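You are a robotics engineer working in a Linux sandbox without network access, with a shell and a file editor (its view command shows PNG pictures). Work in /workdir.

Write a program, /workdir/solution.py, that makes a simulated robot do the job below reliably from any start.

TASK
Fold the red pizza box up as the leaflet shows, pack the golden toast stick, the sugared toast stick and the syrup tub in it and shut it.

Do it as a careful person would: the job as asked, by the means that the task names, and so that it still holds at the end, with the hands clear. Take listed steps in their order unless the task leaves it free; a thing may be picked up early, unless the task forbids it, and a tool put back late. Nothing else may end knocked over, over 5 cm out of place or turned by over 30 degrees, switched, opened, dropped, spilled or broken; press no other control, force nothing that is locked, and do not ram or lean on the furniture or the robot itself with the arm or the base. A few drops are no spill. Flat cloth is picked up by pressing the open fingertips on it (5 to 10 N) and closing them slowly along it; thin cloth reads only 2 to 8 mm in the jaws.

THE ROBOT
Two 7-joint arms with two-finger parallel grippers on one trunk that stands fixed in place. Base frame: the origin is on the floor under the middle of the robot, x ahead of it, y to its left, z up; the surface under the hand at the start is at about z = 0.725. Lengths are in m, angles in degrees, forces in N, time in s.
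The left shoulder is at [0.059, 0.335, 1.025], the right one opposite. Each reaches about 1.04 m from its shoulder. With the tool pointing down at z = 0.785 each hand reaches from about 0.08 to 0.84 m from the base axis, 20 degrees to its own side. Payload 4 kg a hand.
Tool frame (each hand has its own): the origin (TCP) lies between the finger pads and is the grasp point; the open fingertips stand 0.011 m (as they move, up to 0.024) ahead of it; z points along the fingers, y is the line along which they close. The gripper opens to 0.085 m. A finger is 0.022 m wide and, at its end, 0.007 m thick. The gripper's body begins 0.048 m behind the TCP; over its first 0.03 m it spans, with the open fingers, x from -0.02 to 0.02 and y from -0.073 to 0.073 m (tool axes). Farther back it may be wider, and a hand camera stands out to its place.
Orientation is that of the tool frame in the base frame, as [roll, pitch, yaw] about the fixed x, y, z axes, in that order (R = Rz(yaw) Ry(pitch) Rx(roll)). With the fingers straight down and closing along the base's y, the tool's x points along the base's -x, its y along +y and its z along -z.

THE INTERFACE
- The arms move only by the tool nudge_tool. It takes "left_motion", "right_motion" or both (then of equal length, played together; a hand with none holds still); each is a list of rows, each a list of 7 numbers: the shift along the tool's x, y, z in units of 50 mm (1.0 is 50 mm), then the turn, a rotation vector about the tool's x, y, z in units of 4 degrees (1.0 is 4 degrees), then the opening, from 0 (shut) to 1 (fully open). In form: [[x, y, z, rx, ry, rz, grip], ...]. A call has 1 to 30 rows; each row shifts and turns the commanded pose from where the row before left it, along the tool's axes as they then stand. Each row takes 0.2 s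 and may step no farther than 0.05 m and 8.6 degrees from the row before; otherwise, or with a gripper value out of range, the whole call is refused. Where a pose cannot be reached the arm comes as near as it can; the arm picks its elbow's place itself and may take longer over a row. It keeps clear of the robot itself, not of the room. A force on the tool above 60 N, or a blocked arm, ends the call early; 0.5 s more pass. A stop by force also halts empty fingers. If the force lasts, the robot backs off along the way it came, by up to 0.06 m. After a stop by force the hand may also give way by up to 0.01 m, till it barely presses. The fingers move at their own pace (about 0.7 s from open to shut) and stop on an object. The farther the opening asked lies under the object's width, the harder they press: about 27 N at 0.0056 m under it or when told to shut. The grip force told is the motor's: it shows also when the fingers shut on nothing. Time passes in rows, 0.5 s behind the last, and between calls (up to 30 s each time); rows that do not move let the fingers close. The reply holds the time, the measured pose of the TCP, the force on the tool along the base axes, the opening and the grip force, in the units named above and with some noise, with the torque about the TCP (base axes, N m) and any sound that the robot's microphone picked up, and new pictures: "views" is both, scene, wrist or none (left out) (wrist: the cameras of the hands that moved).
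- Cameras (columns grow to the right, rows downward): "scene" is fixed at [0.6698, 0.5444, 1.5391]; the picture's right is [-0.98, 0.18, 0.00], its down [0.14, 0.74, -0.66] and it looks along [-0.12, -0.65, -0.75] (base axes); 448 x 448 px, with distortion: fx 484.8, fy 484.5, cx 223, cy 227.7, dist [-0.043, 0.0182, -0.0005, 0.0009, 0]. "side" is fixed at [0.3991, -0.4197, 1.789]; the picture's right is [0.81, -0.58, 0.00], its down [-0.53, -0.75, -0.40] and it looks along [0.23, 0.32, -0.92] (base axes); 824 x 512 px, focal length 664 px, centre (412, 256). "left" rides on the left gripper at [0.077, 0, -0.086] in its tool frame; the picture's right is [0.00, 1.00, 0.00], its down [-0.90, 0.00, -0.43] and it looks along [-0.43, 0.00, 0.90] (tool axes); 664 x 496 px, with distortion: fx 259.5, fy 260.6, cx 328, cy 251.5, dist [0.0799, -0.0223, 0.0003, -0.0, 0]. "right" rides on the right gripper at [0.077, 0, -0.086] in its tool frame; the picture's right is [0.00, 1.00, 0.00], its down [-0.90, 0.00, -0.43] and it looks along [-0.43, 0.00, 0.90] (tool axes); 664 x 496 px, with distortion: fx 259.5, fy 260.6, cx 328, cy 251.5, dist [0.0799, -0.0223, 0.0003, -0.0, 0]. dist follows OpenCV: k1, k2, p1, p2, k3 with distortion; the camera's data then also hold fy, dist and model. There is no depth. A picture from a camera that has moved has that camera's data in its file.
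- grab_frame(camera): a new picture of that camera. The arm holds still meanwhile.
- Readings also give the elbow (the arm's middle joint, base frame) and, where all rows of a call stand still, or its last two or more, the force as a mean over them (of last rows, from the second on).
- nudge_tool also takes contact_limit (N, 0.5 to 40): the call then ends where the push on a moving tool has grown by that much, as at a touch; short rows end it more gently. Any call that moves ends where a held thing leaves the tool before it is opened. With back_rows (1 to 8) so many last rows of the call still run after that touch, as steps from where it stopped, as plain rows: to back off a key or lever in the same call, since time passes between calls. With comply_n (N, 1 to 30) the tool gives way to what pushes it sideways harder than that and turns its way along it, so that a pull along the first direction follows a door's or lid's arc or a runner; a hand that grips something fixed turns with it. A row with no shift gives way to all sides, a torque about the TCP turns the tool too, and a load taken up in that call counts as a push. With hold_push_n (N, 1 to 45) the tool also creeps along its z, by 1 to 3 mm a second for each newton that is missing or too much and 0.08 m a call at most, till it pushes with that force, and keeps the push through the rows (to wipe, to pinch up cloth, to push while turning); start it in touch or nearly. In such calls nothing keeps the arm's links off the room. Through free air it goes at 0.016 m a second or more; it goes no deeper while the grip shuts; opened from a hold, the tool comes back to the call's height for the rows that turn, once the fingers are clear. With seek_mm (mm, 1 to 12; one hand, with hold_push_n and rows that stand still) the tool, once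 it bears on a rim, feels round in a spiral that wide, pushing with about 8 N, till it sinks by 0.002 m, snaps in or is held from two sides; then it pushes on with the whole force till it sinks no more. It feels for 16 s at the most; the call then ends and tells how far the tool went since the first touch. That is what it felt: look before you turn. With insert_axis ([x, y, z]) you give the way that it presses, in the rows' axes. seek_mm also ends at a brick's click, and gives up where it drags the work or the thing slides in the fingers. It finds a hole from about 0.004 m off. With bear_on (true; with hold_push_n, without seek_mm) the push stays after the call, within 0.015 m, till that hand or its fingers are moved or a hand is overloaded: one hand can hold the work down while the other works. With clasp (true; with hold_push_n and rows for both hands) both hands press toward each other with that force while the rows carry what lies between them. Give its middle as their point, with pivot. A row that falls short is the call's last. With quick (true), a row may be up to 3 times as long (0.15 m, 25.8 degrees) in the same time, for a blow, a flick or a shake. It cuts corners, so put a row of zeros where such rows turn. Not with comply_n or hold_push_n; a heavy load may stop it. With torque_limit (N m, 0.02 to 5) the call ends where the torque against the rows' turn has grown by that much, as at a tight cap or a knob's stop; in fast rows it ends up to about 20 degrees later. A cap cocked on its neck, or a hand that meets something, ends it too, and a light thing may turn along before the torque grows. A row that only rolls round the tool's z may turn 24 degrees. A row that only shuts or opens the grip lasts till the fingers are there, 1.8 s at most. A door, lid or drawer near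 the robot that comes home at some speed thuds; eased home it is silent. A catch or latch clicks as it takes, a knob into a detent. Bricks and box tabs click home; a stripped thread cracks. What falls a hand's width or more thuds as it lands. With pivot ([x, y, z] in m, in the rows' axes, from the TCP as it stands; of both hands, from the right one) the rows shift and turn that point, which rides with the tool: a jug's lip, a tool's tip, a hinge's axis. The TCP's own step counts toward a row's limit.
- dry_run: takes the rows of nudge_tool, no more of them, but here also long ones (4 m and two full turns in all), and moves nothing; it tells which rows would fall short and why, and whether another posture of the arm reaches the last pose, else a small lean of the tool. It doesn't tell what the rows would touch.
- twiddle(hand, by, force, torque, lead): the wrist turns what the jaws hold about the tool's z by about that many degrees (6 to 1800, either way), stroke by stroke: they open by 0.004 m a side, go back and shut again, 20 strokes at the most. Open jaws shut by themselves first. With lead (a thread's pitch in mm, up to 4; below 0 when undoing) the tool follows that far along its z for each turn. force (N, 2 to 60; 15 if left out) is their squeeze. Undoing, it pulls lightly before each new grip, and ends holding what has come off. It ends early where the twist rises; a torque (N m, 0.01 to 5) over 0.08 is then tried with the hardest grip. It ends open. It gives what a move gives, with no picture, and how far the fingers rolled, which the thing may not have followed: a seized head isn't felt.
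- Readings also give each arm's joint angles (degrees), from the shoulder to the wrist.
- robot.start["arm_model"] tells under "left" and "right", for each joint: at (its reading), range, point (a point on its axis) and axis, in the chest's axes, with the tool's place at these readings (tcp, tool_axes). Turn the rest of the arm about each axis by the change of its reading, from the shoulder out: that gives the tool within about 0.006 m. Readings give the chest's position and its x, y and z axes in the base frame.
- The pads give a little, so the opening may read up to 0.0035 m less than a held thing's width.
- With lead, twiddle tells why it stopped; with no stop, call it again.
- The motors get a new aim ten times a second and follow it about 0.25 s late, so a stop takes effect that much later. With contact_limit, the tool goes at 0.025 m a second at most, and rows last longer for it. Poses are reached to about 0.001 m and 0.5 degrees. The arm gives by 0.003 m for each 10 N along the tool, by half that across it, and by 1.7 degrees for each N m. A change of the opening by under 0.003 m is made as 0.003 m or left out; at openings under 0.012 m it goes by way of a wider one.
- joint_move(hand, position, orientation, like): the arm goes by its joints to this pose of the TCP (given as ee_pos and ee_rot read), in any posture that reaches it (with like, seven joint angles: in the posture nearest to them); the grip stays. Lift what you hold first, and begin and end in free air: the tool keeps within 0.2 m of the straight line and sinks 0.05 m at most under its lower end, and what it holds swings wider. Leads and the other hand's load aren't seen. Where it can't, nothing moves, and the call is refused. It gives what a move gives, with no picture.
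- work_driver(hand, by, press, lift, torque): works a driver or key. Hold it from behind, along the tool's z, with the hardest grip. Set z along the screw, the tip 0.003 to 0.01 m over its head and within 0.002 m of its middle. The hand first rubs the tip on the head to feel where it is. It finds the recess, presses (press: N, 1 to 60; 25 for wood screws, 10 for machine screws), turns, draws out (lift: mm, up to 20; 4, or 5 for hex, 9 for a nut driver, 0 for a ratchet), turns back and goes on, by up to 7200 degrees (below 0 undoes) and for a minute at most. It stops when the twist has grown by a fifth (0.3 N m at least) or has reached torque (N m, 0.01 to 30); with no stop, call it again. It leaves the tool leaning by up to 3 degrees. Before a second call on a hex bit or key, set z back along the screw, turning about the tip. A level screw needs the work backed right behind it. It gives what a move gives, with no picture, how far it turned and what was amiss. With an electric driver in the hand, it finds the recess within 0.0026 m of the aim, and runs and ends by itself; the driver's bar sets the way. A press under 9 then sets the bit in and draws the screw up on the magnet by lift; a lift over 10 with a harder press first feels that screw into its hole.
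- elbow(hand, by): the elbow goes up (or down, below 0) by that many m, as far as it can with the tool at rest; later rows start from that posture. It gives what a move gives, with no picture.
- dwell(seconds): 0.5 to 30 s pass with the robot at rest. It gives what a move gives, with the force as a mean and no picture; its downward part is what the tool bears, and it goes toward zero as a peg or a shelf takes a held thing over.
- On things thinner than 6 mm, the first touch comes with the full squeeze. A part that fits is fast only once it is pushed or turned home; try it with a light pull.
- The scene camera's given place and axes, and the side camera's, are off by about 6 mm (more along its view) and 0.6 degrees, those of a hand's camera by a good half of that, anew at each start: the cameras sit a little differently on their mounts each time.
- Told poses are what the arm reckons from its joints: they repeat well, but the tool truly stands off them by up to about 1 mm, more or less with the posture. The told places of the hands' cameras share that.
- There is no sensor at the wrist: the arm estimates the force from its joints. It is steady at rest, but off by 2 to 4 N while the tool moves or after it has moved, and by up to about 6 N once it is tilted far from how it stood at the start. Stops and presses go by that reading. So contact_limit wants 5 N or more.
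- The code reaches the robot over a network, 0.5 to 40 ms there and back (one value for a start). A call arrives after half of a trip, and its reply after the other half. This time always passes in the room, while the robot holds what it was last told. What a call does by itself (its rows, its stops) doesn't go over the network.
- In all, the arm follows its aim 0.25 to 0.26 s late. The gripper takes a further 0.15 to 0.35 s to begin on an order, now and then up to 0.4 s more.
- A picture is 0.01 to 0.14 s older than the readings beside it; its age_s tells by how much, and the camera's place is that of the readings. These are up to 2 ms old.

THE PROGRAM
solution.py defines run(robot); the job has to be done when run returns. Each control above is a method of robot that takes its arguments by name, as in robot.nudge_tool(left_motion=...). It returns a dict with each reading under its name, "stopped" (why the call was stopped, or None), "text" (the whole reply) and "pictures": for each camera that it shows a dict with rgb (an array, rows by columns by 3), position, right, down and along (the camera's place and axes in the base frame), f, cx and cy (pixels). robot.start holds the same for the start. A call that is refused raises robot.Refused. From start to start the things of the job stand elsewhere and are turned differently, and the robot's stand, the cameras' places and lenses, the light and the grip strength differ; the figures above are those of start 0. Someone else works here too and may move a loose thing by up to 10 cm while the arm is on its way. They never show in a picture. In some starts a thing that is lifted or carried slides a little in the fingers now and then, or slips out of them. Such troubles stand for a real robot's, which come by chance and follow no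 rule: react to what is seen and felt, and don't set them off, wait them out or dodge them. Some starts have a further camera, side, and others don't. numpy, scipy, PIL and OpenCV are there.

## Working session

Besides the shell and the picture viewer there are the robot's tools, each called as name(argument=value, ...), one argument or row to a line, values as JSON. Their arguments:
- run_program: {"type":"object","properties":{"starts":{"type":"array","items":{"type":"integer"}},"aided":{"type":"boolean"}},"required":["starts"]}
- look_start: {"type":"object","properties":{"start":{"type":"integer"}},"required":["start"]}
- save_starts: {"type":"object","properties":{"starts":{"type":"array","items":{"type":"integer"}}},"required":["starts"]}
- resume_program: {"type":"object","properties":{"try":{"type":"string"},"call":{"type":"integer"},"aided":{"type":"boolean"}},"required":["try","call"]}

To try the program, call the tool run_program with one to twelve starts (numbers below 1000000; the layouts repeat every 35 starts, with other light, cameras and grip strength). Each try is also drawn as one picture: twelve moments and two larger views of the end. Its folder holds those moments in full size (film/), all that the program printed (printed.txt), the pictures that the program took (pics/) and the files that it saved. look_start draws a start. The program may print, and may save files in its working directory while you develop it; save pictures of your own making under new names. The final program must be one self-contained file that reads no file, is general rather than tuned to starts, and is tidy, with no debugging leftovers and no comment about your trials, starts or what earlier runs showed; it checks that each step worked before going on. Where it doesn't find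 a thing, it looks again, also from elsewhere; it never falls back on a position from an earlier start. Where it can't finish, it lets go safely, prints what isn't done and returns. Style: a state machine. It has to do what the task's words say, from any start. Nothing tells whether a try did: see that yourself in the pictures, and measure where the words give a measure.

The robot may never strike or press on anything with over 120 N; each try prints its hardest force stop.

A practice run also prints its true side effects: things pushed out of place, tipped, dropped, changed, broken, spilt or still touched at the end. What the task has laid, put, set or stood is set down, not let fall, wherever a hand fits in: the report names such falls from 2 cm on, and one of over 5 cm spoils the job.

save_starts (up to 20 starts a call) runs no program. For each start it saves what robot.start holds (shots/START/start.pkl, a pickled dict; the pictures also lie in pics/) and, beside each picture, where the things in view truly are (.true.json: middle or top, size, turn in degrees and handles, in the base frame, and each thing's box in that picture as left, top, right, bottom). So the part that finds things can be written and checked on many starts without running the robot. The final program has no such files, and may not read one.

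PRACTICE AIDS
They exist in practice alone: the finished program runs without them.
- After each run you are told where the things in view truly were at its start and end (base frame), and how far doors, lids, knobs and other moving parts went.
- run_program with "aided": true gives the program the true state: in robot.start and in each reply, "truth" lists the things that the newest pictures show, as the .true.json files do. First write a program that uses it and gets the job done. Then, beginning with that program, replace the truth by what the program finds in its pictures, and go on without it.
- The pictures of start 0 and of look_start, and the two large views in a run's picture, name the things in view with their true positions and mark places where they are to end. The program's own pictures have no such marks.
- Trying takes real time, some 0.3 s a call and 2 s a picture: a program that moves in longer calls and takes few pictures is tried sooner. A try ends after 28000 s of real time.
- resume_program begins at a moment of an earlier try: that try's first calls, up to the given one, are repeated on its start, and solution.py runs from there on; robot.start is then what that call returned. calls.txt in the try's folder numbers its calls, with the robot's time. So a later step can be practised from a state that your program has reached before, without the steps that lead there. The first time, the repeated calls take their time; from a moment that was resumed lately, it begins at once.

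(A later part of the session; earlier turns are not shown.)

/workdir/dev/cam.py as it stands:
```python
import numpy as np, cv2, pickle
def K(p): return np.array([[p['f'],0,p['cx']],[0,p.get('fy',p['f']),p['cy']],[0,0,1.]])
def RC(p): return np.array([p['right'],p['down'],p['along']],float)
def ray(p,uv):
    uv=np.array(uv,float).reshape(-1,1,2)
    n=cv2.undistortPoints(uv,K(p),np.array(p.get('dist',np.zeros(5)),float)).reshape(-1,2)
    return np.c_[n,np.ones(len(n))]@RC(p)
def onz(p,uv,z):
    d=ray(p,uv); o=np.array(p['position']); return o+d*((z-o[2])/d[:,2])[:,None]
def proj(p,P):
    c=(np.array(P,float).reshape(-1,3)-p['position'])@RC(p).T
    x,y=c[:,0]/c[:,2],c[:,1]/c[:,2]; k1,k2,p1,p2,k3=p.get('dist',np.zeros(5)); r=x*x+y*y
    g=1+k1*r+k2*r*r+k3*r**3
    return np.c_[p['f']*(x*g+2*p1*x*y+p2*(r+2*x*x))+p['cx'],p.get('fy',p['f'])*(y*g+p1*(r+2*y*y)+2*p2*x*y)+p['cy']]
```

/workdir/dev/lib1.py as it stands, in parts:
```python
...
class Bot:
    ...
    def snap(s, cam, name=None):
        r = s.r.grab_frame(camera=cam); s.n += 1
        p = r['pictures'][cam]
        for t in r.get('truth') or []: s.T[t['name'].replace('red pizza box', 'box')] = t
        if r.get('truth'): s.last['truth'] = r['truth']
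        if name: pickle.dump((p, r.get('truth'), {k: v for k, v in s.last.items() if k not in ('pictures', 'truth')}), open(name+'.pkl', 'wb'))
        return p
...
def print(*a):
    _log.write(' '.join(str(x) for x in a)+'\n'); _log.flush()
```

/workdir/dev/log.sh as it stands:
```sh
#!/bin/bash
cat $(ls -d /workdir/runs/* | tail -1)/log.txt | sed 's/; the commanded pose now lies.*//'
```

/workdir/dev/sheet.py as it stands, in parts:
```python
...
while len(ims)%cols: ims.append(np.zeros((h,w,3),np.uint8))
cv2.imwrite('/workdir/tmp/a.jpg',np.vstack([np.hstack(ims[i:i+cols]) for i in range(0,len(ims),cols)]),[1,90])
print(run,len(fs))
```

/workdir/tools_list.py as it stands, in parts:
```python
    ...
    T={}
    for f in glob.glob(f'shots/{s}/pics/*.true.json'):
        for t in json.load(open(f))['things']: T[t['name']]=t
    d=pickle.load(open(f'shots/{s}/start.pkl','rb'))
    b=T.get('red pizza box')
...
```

```bash
cd /workdir; dev/log.sh | sed 's/ q \[.*//'
```

```text
     box [0.56, -0.15, 0.726] 91.0 tilt 0 LS=-0 LFE=-0 LBE=0 FW=-0 BW=-0 WT=-0 IW=0
[4] r tip [-105.8   -0.1    4.2] err [-6.5 -0.1  1.4] 0.7 F [-11.    0.2   1.2] w 0.0437
    [-5.0, 4.6, 18.3] box [0.56, -0.151, 0.726] 91.0 tilt 0 LS=-0
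[5] r tip [-87.9  -0.   42.5] err [-7.  -0.   2.6] 0.9 F [-8.3  0.7  2.8] w 0.0437
     box [0.56, -0.151, 0.726] 91.0 tilt 0 LS=49
    released box [0.56, -0.151, 0.726] 91.0 tilt 0 LS=20
[8] r tip [-87.6  -0.2  41.8] err [-5.  -0.1  2.5] 0.6 F [-8.2  0.8  1.1] w 0.0437
    60 box [0.561, -0.151, 0.726] 91.0 tilt 0 LS=52
    released box [0.561, -0.151, 0.726] 91.0 tilt 0 LS=22
[10] r tip [-71.1  -0.   52.3] err [-5.4  0.   6.9] 1.1 F [-8.7  5.1 11.4] w 0.044
    80 box [0.561, -0.151, 0.726] 91.0 tilt 0 LS=71
    released box [0.561, -0.151, 0.726] 91.0 tilt 0 LS=33
[12] r tip [-51.9   0.   48.2] err [-1.7  0.1  2.8] 0.3 F [-4.3  0.4  1.3] w 0.0428
    100 box [0.561, -0.151, 0.726] 91.0 tilt 0 LS=97
    released box [0.561, -0.151, 0.726] 91.0 tilt 0 LS=47
[14] r tip [-37.5  -0.5  42.4] err [-0.6 -0.5  3.1] 0.2 F [-4.3  0.7  3.5] w 0.0428
    120 box [0.561, -0.151, 0.726] 91.0 tilt 0 LS=117
    released box [0.561, -0.151, 0.726] 91.0 tilt 0 LS=58
[16] r tip [-30.5  -0.6  37.7] err [ 0.5 -0.5  3.5] 0.2 F [-1.  -0.4  3. ] w 0.0423
    130 box [0.561, -0.151, 0.726] 91.0 tilt 0 LS=129
    released box [0.561, -0.151, 0.726] 91.0 tilt 0 LS=65
[18] r tip [-27.   -0.5  33.1] err [-1.  -0.5  5.1] 0.3 F [-4.4  0.8  7.2] w 0.0428
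    140 box [0.561, -0.151, 0.726] 91.0 tilt 0 LS=136
    released box [0.561, -0.151, 0.726] 91.0 tilt 0 LS=70
[20] r tip [-24.9  -0.3  29.9] err [-3.  -0.2  9.2] 0.7 F [-6.2  3.5 14.6] w 0.0437
    150 box [0.561, -0.151, 0.726] 91.0 tilt 0 LS=142
    released box [0.561, -0.151, 0.726] 91.0 tilt 0 LS=72
    later box [0.561, -0.151, 0.726] 91.0 tilt 0 LS=72
    later box [0.561, -0.151, 0.726] 91.0 tilt 0 LS=72
     box [0.561, -0.151, 0.726] 91.0 tilt 0 LS=72 RS=1 LBE=-4 RFE=0 LFE=-4 RBE=0 FW=0 BW=0 WT=-0 IW=-0 LLW=-0
```

```bash
cd /workdir; cat > dev/topdown.py <<'E'
import sys; sys.path.insert(0,'/workdir/dev')
from cam import *
import json,glob
ims=[]
S=200
for s in range(35):
    d=pickle.load(open(f'shots/{s}/start.pkl','rb'))
    x,y=np.meshgrid(np.arange(1.15,0.1,-1/S),np.arange(0.45,-0.9,-1/S),indexing='ij')
    P=np.dstack([x,y,0*x+0.725]); out=np.zeros(x.shape+(3,),np.uint8)
    for c in ('right','scene','side'):
        p=d['pictures'][c]; uv=proj(p,P).reshape(*x.shape,2).astype(np.float32)
        cc=(P-p['position'])@RC(p).T
        ok=(uv[...,0]>0)&(uv[...,1]>0)&(uv[...,0]<p['rgb'].shape[1]-1)&(uv[...,1]<p['rgb'].shape[0]-1)&(cc[...,2]>0)&(np.hypot(cc[...,0],cc[...,1])<1.6*cc[...,2])
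        im=cv2.remap(p['rgb'][:,:,::-1].copy(),uv[...,0],uv[...,1],cv2.INTER_LINEAR)
        hsv=cv2.cvtColor(im,cv2.COLOR_BGR2HSV); so=cv2.cvtColor(out,cv2.COLOR_BGR2HSV)
        use=ok&((hsv[...,1]>70)|(so[...,1]<70)|(so[...,2]<50))
        out[use]=im[use]
    for X in (0.3,0.8): cv2.line(out,(0,int((1.15-X)*S)),(400,int((1.15-X)*S)),(255,255,0))
    for Y in (0,-0.6): cv2.line(out,(int((0.45-Y)*S),0),(int((0.45-Y)*S),400),(255,255,0))
    cv2.putText(out,str(s),(3,16),0,0.6,(0,255,0),2); ims.append(out)
    T={}
    for f in glob.glob(f'shots/{s}/pics/*.true.json'):
        for t in json.load(open(f))['things']: T[t['name']]=t
    print(s,T.get('purple straw',{}).get('centre',[0,0])[:2],end='; ')
cv2.imwrite('tmp/a.jpg',np.vstack([np.hstack(ims[i:i+7]) for i in range(0,35,7)]),[1,92])
E
python3 dev/topdown.py
```

```text
0 [0.62, 0.3]; 1 [0.57, 0.35]; 2 [0.62, 0.3]; 3 [0.62, 0.35]; 4 [0.57, 0.3]; 5 [0, 0]; 6 [0.62, 0.3]; 7 [0.67, 0.35]; 8 [0.62, 0.25]; 9 [0, 0]; 10 [0.57, 0.25]; 11 [0.62, 0.35]; 12 [0.62, 0.3]; 13 [0.67, 0.35]; 14 [0.62, 0.25]; 15 [0.62, 0.3]; 16 [0.62, 0.3]; 17 [0.62, 0.3]; 18 [0.57, 0.25]; 19 [0.62, 0.3]; 20 [0.67, 0.2]; 21 [0.57, 0.35]; 22 [0.62, 0.35]; 23 [0.67, 0.35]; 24 [0.57, 0.35]; 25 [0.67, 0.25]; 26 [0.62, 0.3]; 27 [0.57, 0.35]; 28 [0, 0]; 29 [0.57, 0.25]; 30 [0.57, 0.35]; 31 [0.67, 0.3]; 32 [0.62, 0.3]; 33 [0.57, 0.25]; 34 [0.57, 0.4]; 
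```

View /workdir/tmp/a.jpg

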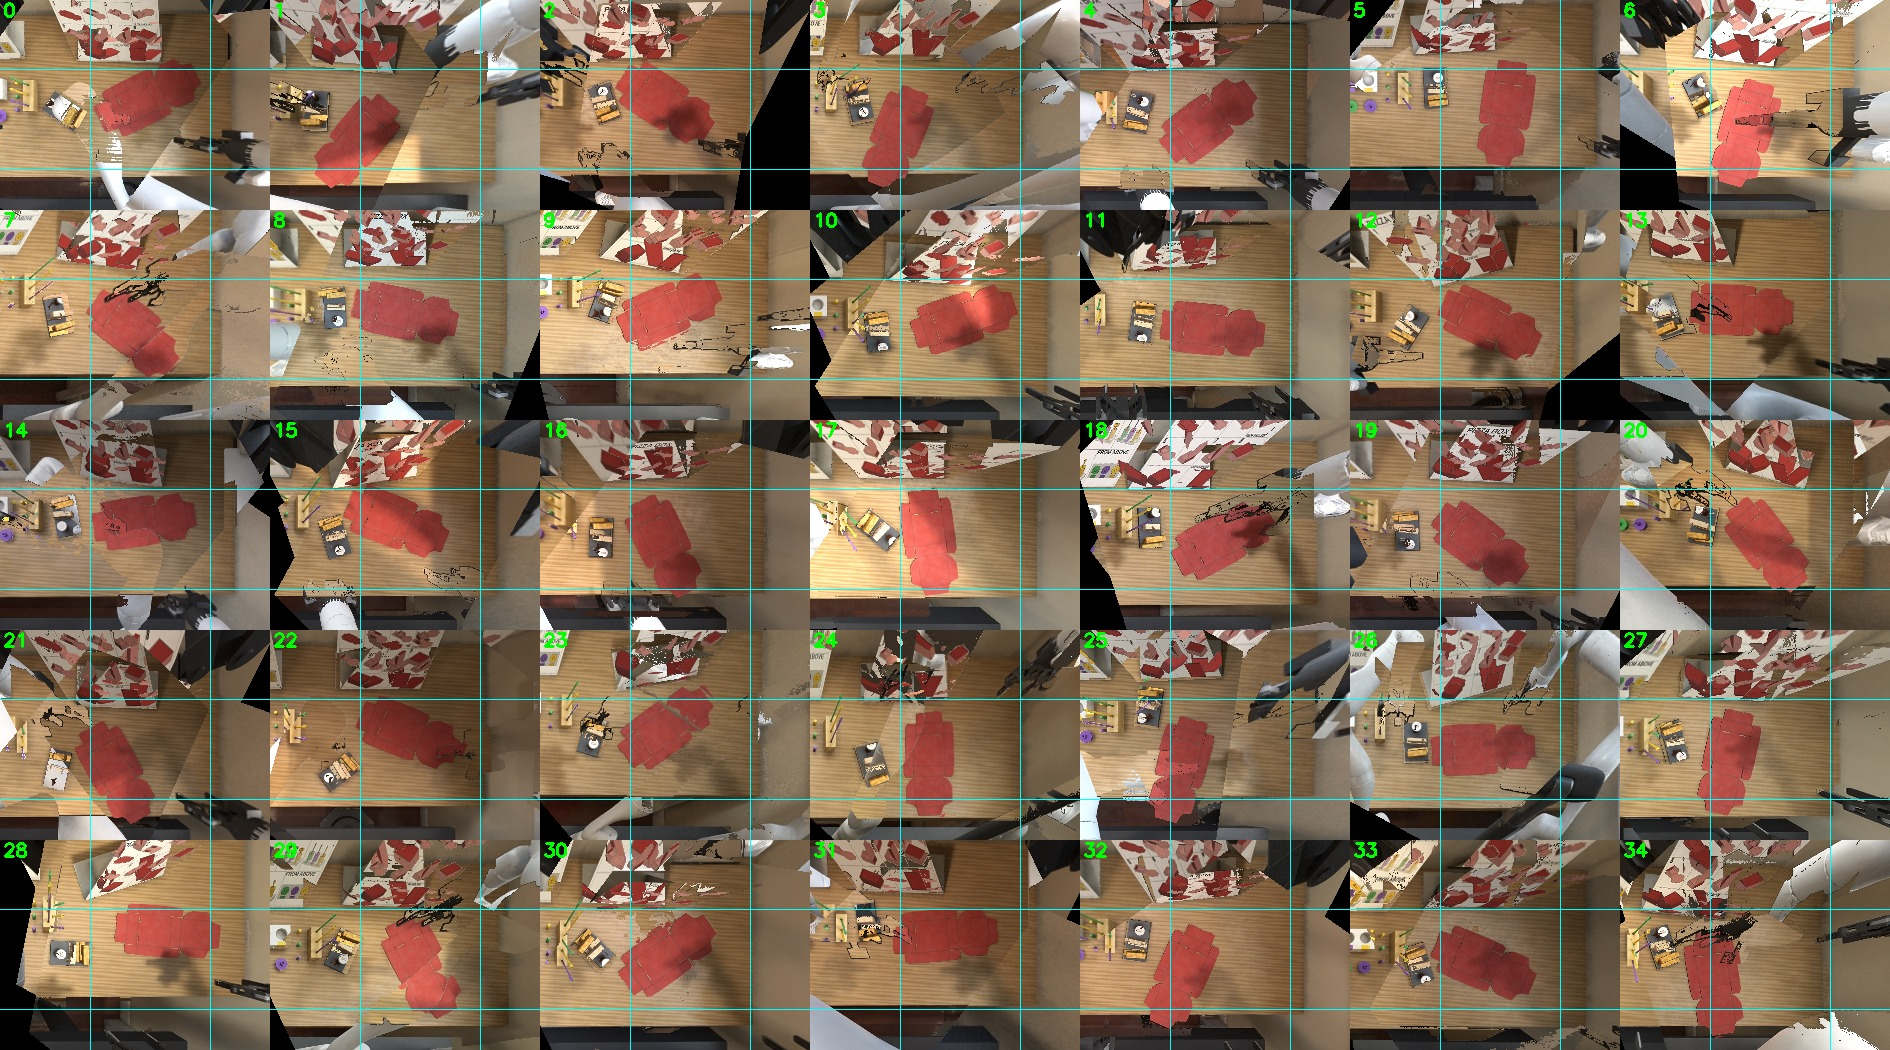

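```bash
cd /workdir; cat > dev/kin.py <<'E'
import numpy as np, pickle
from scipy.spatial.transform import Rotation as Rot
from scipy.optimize import least_squares
M=pickle.load(open('/workdir/shots/0/start.pkl','rb'))['arm_model']
CH=np.array([0,0,1.0248])
def Rz(a): return Rot.from_euler('z', a, degrees=True).as_matrix()
def Ry(a): return Rot.from_euler('y', a, degrees=True).as_matrix()
DOWN=np.diag([-1.,1,-1])
def ori(cam, lean=0, toward=0): return Rz(toward) @ Ry(lean) @ Rz(-toward) @ Rz(cam - 180) @ DOWN
def fk(h,q):
    m=M[h]; R=np.eye(3); t=np.zeros(3); pts=[]
    for i in range(7):
        p=np.array(m['point'][i]); pts.append(R@p+t+CH)
        Q=Rot.from_rotvec(np.array(m['axis'][i])/np.linalg.norm(m['axis'][i])*np.radians(q[i]-m['at'][i])).as_matrix()
        t=R@(p-Q@p)+t; R=R@Q
    return R@m['tcp']+t+CH, R@np.array(m['tool_axes']).T, np.array(pts)
def ik(h,p,R,q3=-30,q0=None):
    lo,hi=np.array(M[h]['range']).T
    best=None
    for s7 in (-120,0,120):
        x0=np.array([0,50,q3,80,10,60,s7],float) if q0 is None else np.array(q0,float)
        def res(q):
            a,A,_=fk(h,q); return np.r_[(a-p)*1000,Rot.from_matrix(A@R.T).as_rotvec()*300,(q[2]-q3)*0.02]
        r=least_squares(res,np.clip(x0,lo+1,hi-1),bounds=(lo,hi),max_nfev=60)
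        if best is None or r.cost<best.cost: best=r
        if r.cost<0.3: break
    return best.x,np.linalg.norm(best.fun[:6]),fk(h,best.x)[2]
E
cat > tmp/t.py <<'E'
import sys; sys.path.insert(0,'/workdir/dev')
from kin import *
B=Rz(180)
def T(h,name,c,p,R):
    Rw=B@R; P=np.array([*c,0.725])+B@np.array(p)/1000-Rw[:,2]*0.022
    q,e,pts=ik(h,P,Rw); print(f'{h:5s} {name:14s}',q.round().astype(int),'err',round(e,1),'elbow',pts[3].round(2),'wrist',pts[5].round(2))
for cy in (-0.15,-0.27):
    c=(0.53,cy); print(c)
    T('right','far side',c,(-110,10,0),ori(90,8,180)); T('right','near side',c,(110,10,0),ori(90,8,0))
    T('left','hold',c,(0,-20,0),ori(-90,25,-90)); T('left','hold camup',c,(0,-20,0),ori(90,25,-90))
    T('right','hold',c,(0,30,0),ori(90,25,90)); T('right','hold camup',c,(0,30,0),ori(-90,25,90))
    T('left','far ear',c,(-100,-115,30),ori(-90,12,-90));T('left','far ear end',c,(-55,-50,30),ori(-90,12,-90))
    T('left','front',c,(0,-170,0),ori(0,10,-90));T('left','front2',c,(0,-60,15),ori(0,10,-90)); T('left','front2',c,(0,-60,15),ori(180,10,-90))
    c=(0.53,cy+0.11)
    T('left','hold lid',c,(0,190,0),ori(90,28,-90));T('right','far wing',c,(-100,220,0),ori(90,8,180));T('right','flap',c,(0,310,0),ori(0,8,90));T('right','flap',c,(0,310,0),ori(180,8,90))
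E
python3 tmp/t.py
```

```text
(0.53, -0.15)
right far side       [   4   67  -30   56   27   71 -119] err 0.0 elbow [ 0.45 -0.31  1.19] wrist [ 0.69 -0.16  1.05]
right near side      [  14   41  -20  123   59   19 -175] err 0.0 elbow [ 0.33 -0.27  1.34] wrist [ 0.37 -0.16  1.05]
left  hold           [  19   62  -30   79   10   30 -129] err 0.0 elbow [0.41 0.22 1.23] wrist [0.53 0.01 1.03]
left  hold camup     [  18   62  -30   79 -170  -30 -129] err 0.0 elbow [0.41 0.22 1.23] wrist [0.53 0.01 1.03]
right hold           [-18  54 -30 101  -2  28 -89] err 0.0 elbow [ 0.38 -0.44  1.27] wrist [ 0.53 -0.32  1.03]
right hold camup     [ -24   58  -40  101 -163  -29 -106] err 0.0 elbow [ 0.38 -0.48  1.25] wrist [ 0.53 -0.32  1.03]
left  far ear        [  16   64  -30   57   19   57 -128] err 0.0 elbow [0.43 0.23 1.21] wrist [0.63 0.03 1.08]
left  far ear end    [  22   64  -30   59   21   55 -136] err 0.0 elbow [0.41 0.19 1.21] wrist [ 0.59 -0.03  1.08]
left  front          [  4  61 -46  87  45  45 118] err 0.1 elbow [0.43 0.31 1.23] wrist [0.53 0.08 1.05]
left  front2         [ 16  65 -48  72  44  54 115] err 0.1 elbow [0.43 0.23 1.2 ] wrist [ 0.53 -0.03  1.07]
left  front2         [ 23  60 -30  72  24  48 -54] err 0.0 elbow [0.4  0.19 1.24] wrist [ 0.53 -0.03  1.07]
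left  hold lid       [  27   67  -30   65 -170  -34 -133] err 0.0 elbow [0.41 0.16 1.19] wrist [ 0.53 -0.07  1.02]
right far wing       [  -7   64  -30   65   28   66 -113] err 0.0 elbow [ 0.43 -0.38  1.21] wrist [ 0.68 -0.26  1.05]
right flap           [ -14   47   -9  101   -3   34 -170] err 0.0 elbow [ 0.36 -0.41  1.31] wrist [ 0.53 -0.4   1.05]
right flap           [-27  51 -30 100  25  37 -14] err 0.0 elbow [ 0.35 -0.48  1.29] wrist [ 0.53 -0.4   1.05]
(0.53, -0.27)
right far side       [  -8   65  -30   62   28   68 -111] err 0.0 elbow [ 0.43 -0.39  1.21] wrist [ 0.69 -0.28  1.05]
right near side      [  -9   40  -25  130   78   17 -175] err 0.0 elbow [ 0.33 -0.38  1.35] wrist [ 0.37 -0.28  1.05]
left  hold           [  31   69  -30   58   13   40 -138] err 0.0 elbow [0.4  0.13 1.18] wrist [ 0.53 -0.11  1.03]
left  hold camup     [  31   69  -31   58 -165  -40 -139] err 0.0 elbow [0.4  0.13 1.18] wrist [ 0.53 -0.11  1.03]
right hold           [-32  55 -30  99   0  36 -77] err 0.0 elbow [ 0.35 -0.52  1.27] wrist [ 0.53 -0.44  1.03]
right hold camup     [-36  58 -38  98  11  37  93] err 0.0 elbow [ 0.34 -0.54  1.25] wrist [ 0.53 -0.44  1.03]
left  far ear        [  30   75  -30   31   20   70 -132] err 0.0 elbow [0.42 0.14 1.14] wrist [ 0.63 -0.09  1.08]
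left  far ear end    [  37   76  -30   27   21   71 -138] err 0.0 elbow [0.39 0.09 1.13] wrist [ 0.59 -0.15  1.08]
left  front          [ 18  67 -47  70  45  53 114] err 0.1 elbow [0.43 0.22 1.19] wrist [ 0.53 -0.04  1.05]
left  front2         [ 32  73 -45  46  40  65 117] err 0.1 elbow [0.4  0.12 1.15] wrist [ 0.53 -0.15  1.07]
left  front2         [ 36  70 -30  46  24  61 -56] err 0.0 elbow [0.38 0.1  1.17] wrist [ 0.53 -0.15  1.07]
left  hold lid       [  41   79  -30   33 -168  -50 -138] err 0.0 elbow [0.37 0.06 1.11] wrist [ 0.53 -0.19  1.02]
right far wing       [ -18   64  -30   65   30   66 -103] err 0.0 elbow [ 0.42 -0.45  1.21] wrist [ 0.68 -0.38  1.05]
right flap           [ -29   49  -12   94    2   40 -161] err 0.0 elbow [ 0.34 -0.49  1.3 ] wrist [ 0.53 -0.52  1.05]
right flap           [-40  53 -30  93  24  43   1] err 0.0 elbow [ 0.31 -0.55  1.28] wrist [ 0.53 -0.52  1.05]
```

```bash
cd /workdir; ls; ls dev runs; cat dev/lib1.py; cat dev/e2.py; cat dev/log.sh dev/sheet.py
```

```text
dev
pics
runs
shots
solution.py
start0
tmp
tools_list.py
dev:
cam.py
e1.py
e2.py
e3.py
kin.py
lib0.py
lib1.py
log.sh
sheet.py
topdown.py

runs:
003_start0
004_start0
005_start24
006_start24
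007_start24
008_start24
009_start24
010_start24
011_start24
012_start24
013_start24
import numpy as np, cv2, pickle, time
from scipy.spatial.transform import Rotation as Rot

def rpy(v): return Rot.from_euler('xyz', v, degrees=True).as_matrix()
def Rz(a): return Rot.from_euler('z', a, degrees=True).as_matrix()
def Ry(a): return Rot.from_euler('y', a, degrees=True).as_matrix()
def Rx(a): return Rot.from_euler('x', a, degrees=True).as_matrix()
def sind(a): return np.sin(np.radians(a))
def cosd(a): return np.cos(np.radians(a))
DOWN = np.diag([-1., 1., -1.])
np.set_printoptions(precision=4, suppress=True, linewidth=160)
HANDS = ('left', 'right')

def tipz(g):
    """How far the fingertips stand ahead of the TCP at opening g (0..1), mm."""
    return 24.2 - 57 + np.sqrt(57**2 - (g*42.5 - 6)**2)

def ori(cam, lean=0, toward=0):
    """Fingers down, camera on the side of azimuth cam, then the wrist leaned toward an azimuth."""
    return Rz(toward) @ Ry(lean) @ Rz(-toward) @ Rz(cam - 180) @ DOWN

class Abort(Exception): pass
def run(robot):
    try: main(robot)
    except Abort: print('ABORT')

class Bot:
    def __init__(s, robot):
        s.r = robot
        s.last = robot.start
        s.grip = {h: float(np.clip(s.last[h+'_gripper_width']/0.085, 0, 1)) for h in HANDS}
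        s.cmd = {h: s.pose(h) for h in HANDS}
        s.o = np.array([0, 0, 0.725]); s.B = np.eye(3)
        s.T = {}; s.n = 0
        s.note()
    def note(s):
        for t in s.last.get('truth') or []: s.T[t['name'].replace('red pizza box', 'box')] = t
    def frame(s, x, y, yaw):
        s.o = np.array([x, y, 0.725]); s.B = Rz(yaw); s.yaw = yaw
    def true_frame(s):
        t = s.T['box']; s.frame(t['centre'][0], t['centre'][1], t['yaw'])
    def pose(s, h):
        return np.array(s.last[h+'_ee_pos']), rpy(s.last[h+'_ee_rot'])
    def W(s, p, R, g, at=(0, 0, 0)):
        """Waypoint that puts the tool point 'at' (mm from the fingertips' middle) at p (box frame, mm)."""
        Rw = s.B @ R
        off = np.array(at, float) + [0, 0, tipz(g)]
        return (s.o + s.B @ np.array(p, float)/1000 - Rw @ off/1000, Rw, g)
    def tip(s, h, at=(0, 0, 0)):
        p, R = s.pose(h)
        off = np.array(at, float) + [0, 0, tipz(s.grip[h])]
        return s.B.T @ (p + R @ off/1000 - s.o)*1000
    def go(s, left=None, right=None, step=0.04, turn=7.5, views=None, quiet=False, **kw):
        W = {h: w for h, w in (('left', left), ('right', right)) if w}
        moved = list(W)
        for h in HANDS: W.setdefault(h, [s.hold(h)])
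        n = max(len(w) for w in W.values())
        cur = {h: (*s.cmd[h], s.grip[h]) for h in W}
        rows = {h: [] for h in W}
        for k in range(n):
            tg = {h: W[h][min(k, len(W[h])-1)] for h in W}
            rv = {h: Rot.from_matrix(cur[h][1].T @ tg[h][1]).as_rotvec() for h in W}
            m = max(1, *[int(np.ceil(max(np.linalg.norm(tg[h][0]-cur[h][0])/step, np.degrees(np.linalg.norm(rv[h]))/turn))) for h in W])
            for h in W:
                p, R, g = cur[h]; d = (tg[h][0]-p)/m; dR = Rot.from_rotvec(rv[h]/m).as_matrix()
                for i in range(m):
                    rows[h].append([float(x) for x in (*(R.T@d/0.05), *(np.degrees(rv[h]/m)/4), tg[h][2])]); R = R@dR
                cur[h] = tg[h]
        N = len(rows[h]); short = False
        for i in range(0, N, 30):
            a = {h+'_motion': r[i:i+30] for h, r in rows.items()}
            if views and i+30 >= N: a['views'] = views
            s.last = s.r.nudge_tool(**a, **kw); s.n += 1
            extra = [l for l in s.last['text'].split('\n') if l and not l.startswith(('t:', 'left_', 'right_', 'chest', 'left joints', 'right joints', 'hardest', 'stops so'))]
            extra = [l for l in extra if 'as much as was asked' not in l]
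            if extra: print('   !!', extra)
            if 'out of reach' in s.last['text'] or 'leant' in s.last['text'] or 'blocked' in s.last['text']:
                print(s.last['left_joint angles'], s.last['right_joint angles']); raise Abort()
            short = 'out of reach' in s.last['text']
            if s.last['stopped'] or short: break
        s.note()
        for h in W:
            s.grip[h] = cur[h][2]
            p, R = s.pose(h)
            s.cmd[h] = (p, R) if (s.last['stopped'] or short) and h in moved else cur[h][:2]
            if not quiet and h in moved:
                print(f'[{s.n}]', h[0], 'tip', s.tip(h).round(1), 'err', (s.B.T@(p-cur[h][0])*1000).round(1), round(np.degrees(Rot.from_matrix(R.T@cur[h][1]).magnitude()),1), 'F', (s.B.T@s.last[h+'_force']).round(1), 'w', s.last[h+'_gripper_width'], 'q', np.round(s.last[h+'_joint angles']).astype(int).tolist())
        return s.last
    def hold(s, h, g=None):
        return (*s.cmd[h], s.grip[h] if g is None else g)
    def snap(s, cam, name=None):
        r = s.r.grab_frame(camera=cam); s.n += 1
        p = r['pictures'][cam]
        for t in r.get('truth') or []: s.T[t['name'].replace('red pizza box', 'box')] = t
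        if r.get('truth'): s.last['truth'] = r['truth']
        if name: pickle.dump((p, r.get('truth'), {k: v for k, v in s.last.items() if k not in ('pictures', 'truth')}), open(name+'.pkl', 'wb'))
        return p
    def state(s, tag='', only=None):
        out = []
        for t in s.last.get('truth') or []:
            n = t['name'].replace('red pizza box', '').strip()
            if 'now' in t: out.append(f"{''.join(w[0] for w in n.split()).upper()}={t['now']:.0f}")
            if n == '': out.insert(0, f"box {t['centre']} {t['yaw']} tilt {t['tilt']}")
        if only: out = [o for o in out if o.startswith('box') or o.split('=')[0] in only.split()]
        print('   ', tag, ' '.join(out))

_log = open('log.txt', 'w')
def print(*a):
    _log.write(' '.join(str(x) for x in a)+'\n'); _log.flush()
def main(robot):
    b = Bot(robot); b.true_frame(); b.state()
    RL = ori(-90, 35, 0)
    b.go(left=[b.W((200,0,250), ori(180), 0), b.W((50,0,150), RL, 0), b.W((50,0,12), RL, 0)], right=[b.W((-150,0,200), ori(0), 1), b.W((-150,0,150), ori(-90), 1)], quiet=True)
    b.snap('right')
    RR, g, x1 = ori(-90, 10, 180), 0.5, -120
    at = (0, -g*42.5*np.sign((RR@[0,1,0])[0]), 0)
    b.go(left=[b.W((50,0,-7), RL, 0)], right=[b.W((-150,0,80), RR, g, at), b.W((-135,0,12), RR, g, at), b.W((-135,0,-1), RR, g, at)], quiet=True)
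    z0 = 0.6
    b.go(right=[b.W((x1,0,z0-1.5), RR, g, at)]*3, step=0.005); b.state(b.last['left_force'], 'LS')
    r = -76.5-x1
    b.go(right=[b.W((-76.5-r*cosd(a),0,z0+r*sind(a)), RR, g, at) for a in np.linspace(0,55,12)]); b.state('', 'LS')
    b.go(right=[b.W((-135,0,45), RR, g, at)], step=0.02, quiet=True); b.state('released', 'LS')
    def P(a): return (-76.5-np.interp(a,[70,100],[51,40])*cosd(a)-1.5*sind(a), 0, min(1.5+51*sind(a)-10, 1.5+42*sind(a)))
    b.go(right=[b.W((-130,0,10), RR, g, at)], step=0.02, quiet=True)
    for A in (60, 80, 100, 120, 130, 140, 150):
        b.go(right=[b.W(P(a), RR, g, at) for a in np.arange(30, A+1, 10)]); b.state(A, 'LS')
        b.go(right=[b.W(P(a), RR, g, at) for a in np.arange(A, 59, -20)]+[b.W((-128,0,25), RR, g, at)], quiet=True); b.state('released', 'LS')
    for i in range(2):
        b.go(right=[b.hold('right')]*25, quiet=True); b.state('later', 'LS')
    b.snap('right'); b.state()
#!/bin/bash
cat $(ls -d /workdir/runs/* | tail -1)/log.txt | sed 's/; the commanded pose now lies.*//' 
import sys,glob,cv2,numpy as np,os
# usage: sheet.py pattern [cols] [width] [run]
run=sys.argv[4] if len(sys.argv)>4 else sorted(glob.glob('/workdir/runs/*'))[-1]
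fs=[]
for pat in sys.argv[1].split(','): fs+=sorted(glob.glob(f'{run}/{pat}'))
fs=[f for f in fs if f.endswith('.png') and not os.path.basename(f).startswith('000_')]
cols=int(sys.argv[2]) if len(sys.argv)>2 else 3; w=int(sys.argv[3]) if len(sys.argv)>3 else 600; h=w*3//4
ims=[]
for f in fs:
    im=cv2.imread(f); k=min(w/im.shape[1],h/im.shape[0]); im=cv2.resize(im,None,fx=k,fy=k,interpolation=cv2.INTER_AREA if k<1 else cv2.INTER_CUBIC)
    c=np.zeros((h,w,3),np.uint8); c[:im.shape[0],:im.shape[1]]=im[:h,:w]
    cv2.putText(c,os.path.basename(f)[:-4],(5,18),0,0.55,(255,255,0),2); ims.append(c)
while len(ims)%cols: ims.append(np.zeros((h,w,3),np.uint8))
cv2.imwrite('/workdir/tmp/a.jpg',np.vstack([np.hstack(ims[i:i+cols]) for i in range(0,len(ims),cols)]),[1,90])
print(run,len(fs))
```

```bash
cd /workdir; cat dev/cam.py dev/kin.py dev/topdown.py; cat shots/0/pics/000_scene.true.json | head -c 5000
```

```text
import numpy as np, cv2, pickle
def K(p): return np.array([[p['f'],0,p['cx']],[0,p.get('fy',p['f']),p['cy']],[0,0,1.]])
def RC(p): return np.array([p['right'],p['down'],p['along']],float)
def ray(p,uv):
    uv=np.array(uv,float).reshape(-1,1,2)
    n=cv2.undistortPoints(uv,K(p),np.array(p.get('dist',np.zeros(5)),float)).reshape(-1,2)
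    return np.c_[n,np.ones(len(n))]@RC(p)
def onz(p,uv,z):
    d=ray(p,uv); o=np.array(p['position']); return o+d*((z-o[2])/d[:,2])[:,None]
def proj(p,P):
    c=(np.array(P,float).reshape(-1,3)-p['position'])@RC(p).T
    x,y=c[:,0]/c[:,2],c[:,1]/c[:,2]; k1,k2,p1,p2,k3=p.get('dist',np.zeros(5)); r=x*x+y*y
    g=1+k1*r+k2*r*r+k3*r**3
    return np.c_[p['f']*(x*g+2*p1*x*y+p2*(r+2*x*x))+p['cx'],p.get('fy',p['f'])*(y*g+p1*(r+2*y*y)+2*p2*x*y)+p['cy']]
import numpy as np, pickle
from scipy.spatial.transform import Rotation as Rot
from scipy.optimize import least_squares
M=pickle.load(open('/workdir/shots/0/start.pkl','rb'))['arm_model']
CH=np.array([0,0,1.0248])
def Rz(a): return Rot.from_euler('z', a, degrees=True).as_matrix()
def Ry(a): return Rot.from_euler('y', a, degrees=True).as_matrix()
DOWN=np.diag([-1.,1,-1])
def ori(cam, lean=0, toward=0): return Rz(toward) @ Ry(lean) @ Rz(-toward) @ Rz(cam - 180) @ DOWN
def fk(h,q):
    m=M[h]; R=np.eye(3); t=np.zeros(3); pts=[]
    for i in range(7):
        p=np.array(m['point'][i]); pts.append(R@p+t+CH)
        Q=Rot.from_rotvec(np.array(m['axis'][i])/np.linalg.norm(m['axis'][i])*np.radians(q[i]-m['at'][i])).as_matrix()
        t=R@(p-Q@p)+t; R=R@Q
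    return R@m['tcp']+t+CH, R@np.array(m['tool_axes']).T, np.array(pts)
def ik(h,p,R,q3=-30,q0=None):
    lo,hi=np.array(M[h]['range']).T
    best=None
    for s7 in (-120,0,120):
        x0=np.array([0,50,q3,80,10,60,s7],float) if q0 is None else np.array(q0,float)
        def res(q):
            a,A,_=fk(h,q); return np.r_[(a-p)*1000,Rot.from_matrix(A@R.T).as_rotvec()*300,(q[2]-q3)*0.02]
        r=least_squares(res,np.clip(x0,lo+1,hi-1),bounds=(lo,hi),max_nfev=60)
        if best is None or r.cost<best.cost: best=r
        if r.cost<0.3: break
    return best.x,np.linalg.norm(best.fun[:6]),fk(h,best.x)[2]
import sys; sys.path.insert(0,'/workdir/dev')
from cam import *
import json,glob
ims=[]
S=200
for s in range(35):
    d=pickle.load(open(f'shots/{s}/start.pkl','rb'))
    x,y=np.meshgrid(np.arange(1.15,0.1,-1/S),np.arange(0.45,-0.9,-1/S),indexing='ij')
    P=np.dstack([x,y,0*x+0.725]); out=np.zeros(x.shape+(3,),np.uint8)
    for c in ('right','scene','side'):
        p=d['pictures'][c]; uv=proj(p,P).reshape(*x.shape,2).astype(np.float32)
        cc=(P-p['position'])@RC(p).T
        ok=(uv[...,0]>0)&(uv[...,1]>0)&(uv[...,0]<p['rgb'].shape[1]-1)&(uv[...,1]<p['rgb'].shape[0]-1)&(cc[...,2]>0)&(np.hypot(cc[...,0],cc[...,1])<1.6*cc[...,2])
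        im=cv2.remap(p['rgb'][:,:,::-1].copy(),uv[...,0],uv[...,1],cv2.INTER_LINEAR)
        hsv=cv2.cvtColor(im,cv2.COLOR_BGR2HSV); so=cv2.cvtColor(out,cv2.COLOR_BGR2HSV)
        use=ok&((hsv[...,1]>70)|(so[...,1]<70)|(so[...,2]<50))
        out[use]=im[use]
    for X in (0.3,0.8): cv2.line(out,(0,int((1.15-X)*S)),(400,int((1.15-X)*S)),(255,255,0))
    for Y in (0,-0.6): cv2.line(out,(int((0.45-Y)*S),0),(int((0.45-Y)*S),400),(255,255,0))
    cv2.putText(out,str(s),(3,16),0,0.6,(0,255,0),2); ims.append(out)
    T={}
    for f in glob.glob(f'shots/{s}/pics/*.true.json'):
        for t in json.load(open(f))['things']: T[t['name']]=t
    print(s,T.get('purple straw',{}).get('centre',[0,0])[:2],end='; ')
cv2.imwrite('tmp/a.jpg',np.vstack([np.hstack(ims[i:i+7]) for i in range(0,35,7)]),[1,92])
{"time_s": 0.0, "things": [{"name": "red pizza box", "centre": [0.64, -0.221, 0.726], "size": [0.153, 0.163, 0.003], "yaw": -154.0, "tilt": 0, "foot_top_z": [0.725, 0.728], "box": [126, 172, 221, 244]}, {"name": "golden toast stick", "centre": [0.561, 0.08, 0.743], "size": [0.094, 0.027, 0.02], "yaw": -30.0, "tilt": 0, "foot_top_z": [0.733, 0.753], "box": [208, 294, 259, 323]}, {"name": "red pizza box inside", "top": [0.64, -0.222, 0.728], "size": [0.126, 0.126], "yaw": -154.0}, {"name": "sugared toast stick", "centre": [0.595, 0.13, 0.743], "size": [0.094, 0.027, 0.02], "yaw": -39.0, "tilt": 0, "foot_top_z": [0.733, 0.753], "box": [196, 317, 247, 354]}, {"name": "syrup tub", "centre": [0.631, 0.183, 0.747], "size": [0.046, 0.046, 0.028], "yaw": -34.0, "tilt": 0, "foot_top_z": [0.733, 0.761], "box": [193, 349, 219, 378]}, {"name": "red pizza box right front ear", "centre": [0.501, -0.169, 0.726], "handles": [[0.494, -0.147, 0.726]], "moves": "turns", "axis": [0.9, 0.44, 0.0], "pivot": [0.513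, -0.196, 0.726], "now": -0.0, "shut_open": [90.0, 0.0], "box": [221, 201, 250, 227]}, {"name": "red pizza box front wall", "centre": [0.592, -0.124, 0.726], "moves": "turns", "axis": [0.9, 0.44, 0.0], "pivot": [0.604, -0.148, 0.726], "now": -0.0, "shut_open": [90.0, 0.0], "box": [164, 212, 236, 260]}, {"name": "red pizza box right side", "centre": [0.548, -0.266, 0.726], "moves": "turns", "axis": [-0.44, 0.9, 0.0], "pivot": [0.571, -0.254, 0.726], "now": -0.0, "shut_open": [90.0, 0.0], "box": [182, 164, 238, 211]}, {"name": "red pizza box wall top", "centre": [0.58, -0.099, 0.726], "moves": "turns", "axis": [0.9, 0.44, 0.0], "pivot": [0.581, -0.102, 0.726], "now": -0.0, "shut_open": [90.0, 0.0], "box": [178, 226, 235, 261]}, {"name": "red pizza box inner wall", "centre": [0.567, -0.073, 0.726], "handles": [[0.56, -0.058, 0.726]], "moves": "turns", "axis": [0.9, 0.44, 0.0], "pivot": [0.578, -0.096, 0.726], "now": 0.0, "shut_open": [90.0, 0.0], "box": [180, 228, 249, 276]}, {"name": "purple straw", "centre": [0.62, 0.3, 0.8], "size": [0.014, 0.014, 0.14], "yaw": 0.0, "tilt": 0, "foot_top_z": [0.73, 0.87], "box": [221, 401, 230, 432]}, {"name": "red pizza box left front ear", "centre": [0.684, -0.079, 0.726], "handles": [[0.665, -0.063, 0.726]], "moves": "turns", "axis": [0.9, 0.44, 0.0], "pivot": [0.697, -0.105, 0.726], "now": -0.0, "shut_open": [90.0, 0.0], "box": [144, 243, 178, 271]}, {"name": "yellow straw", "centre": [0.67, 0.3, 0.8], "size": [0.014, 0.014, 0.14], "yaw": 0.0, "tilt": 0, "foot_top_z": [0.73, 0.87], "box": [185, 407, 197, 439]}, {"name": "red pizza box right back ear", "centre": [0.595, -0.362, 0.726], "handles": [[0.609, -0.379, 0.726]], "moves": "turns", "axis": [-0.9, -0.44, 0.0], "pivot": [0.582, -0.336, 0.726], "now": 0.0, "shut_open": [90.0, 0.0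], "box": [169, 154, 198, 172]}, {"name": "red pizza box left side", "centre": [0.731, -0.176, 0.726], "moves": "turns", "axis": [0.44, -0.9, 0.0], "pivot": [0.708, -0.187, 0.726], "now": -0.0, "shut_open": [90.0, 0.0], "box": [107, 200, 164, 255]}, {"name": "red pizza box back wall", "centre": [0.687, -0.317, 0.726], "moves": "turns", "axis": [-0.9, -0.44, 0.0], "pivot": [0.676, -0.294, 0.726], "now": -0.0, "shut_open": [90.0, 0.0], "box": [115, 161, 181, 200]}]}
```

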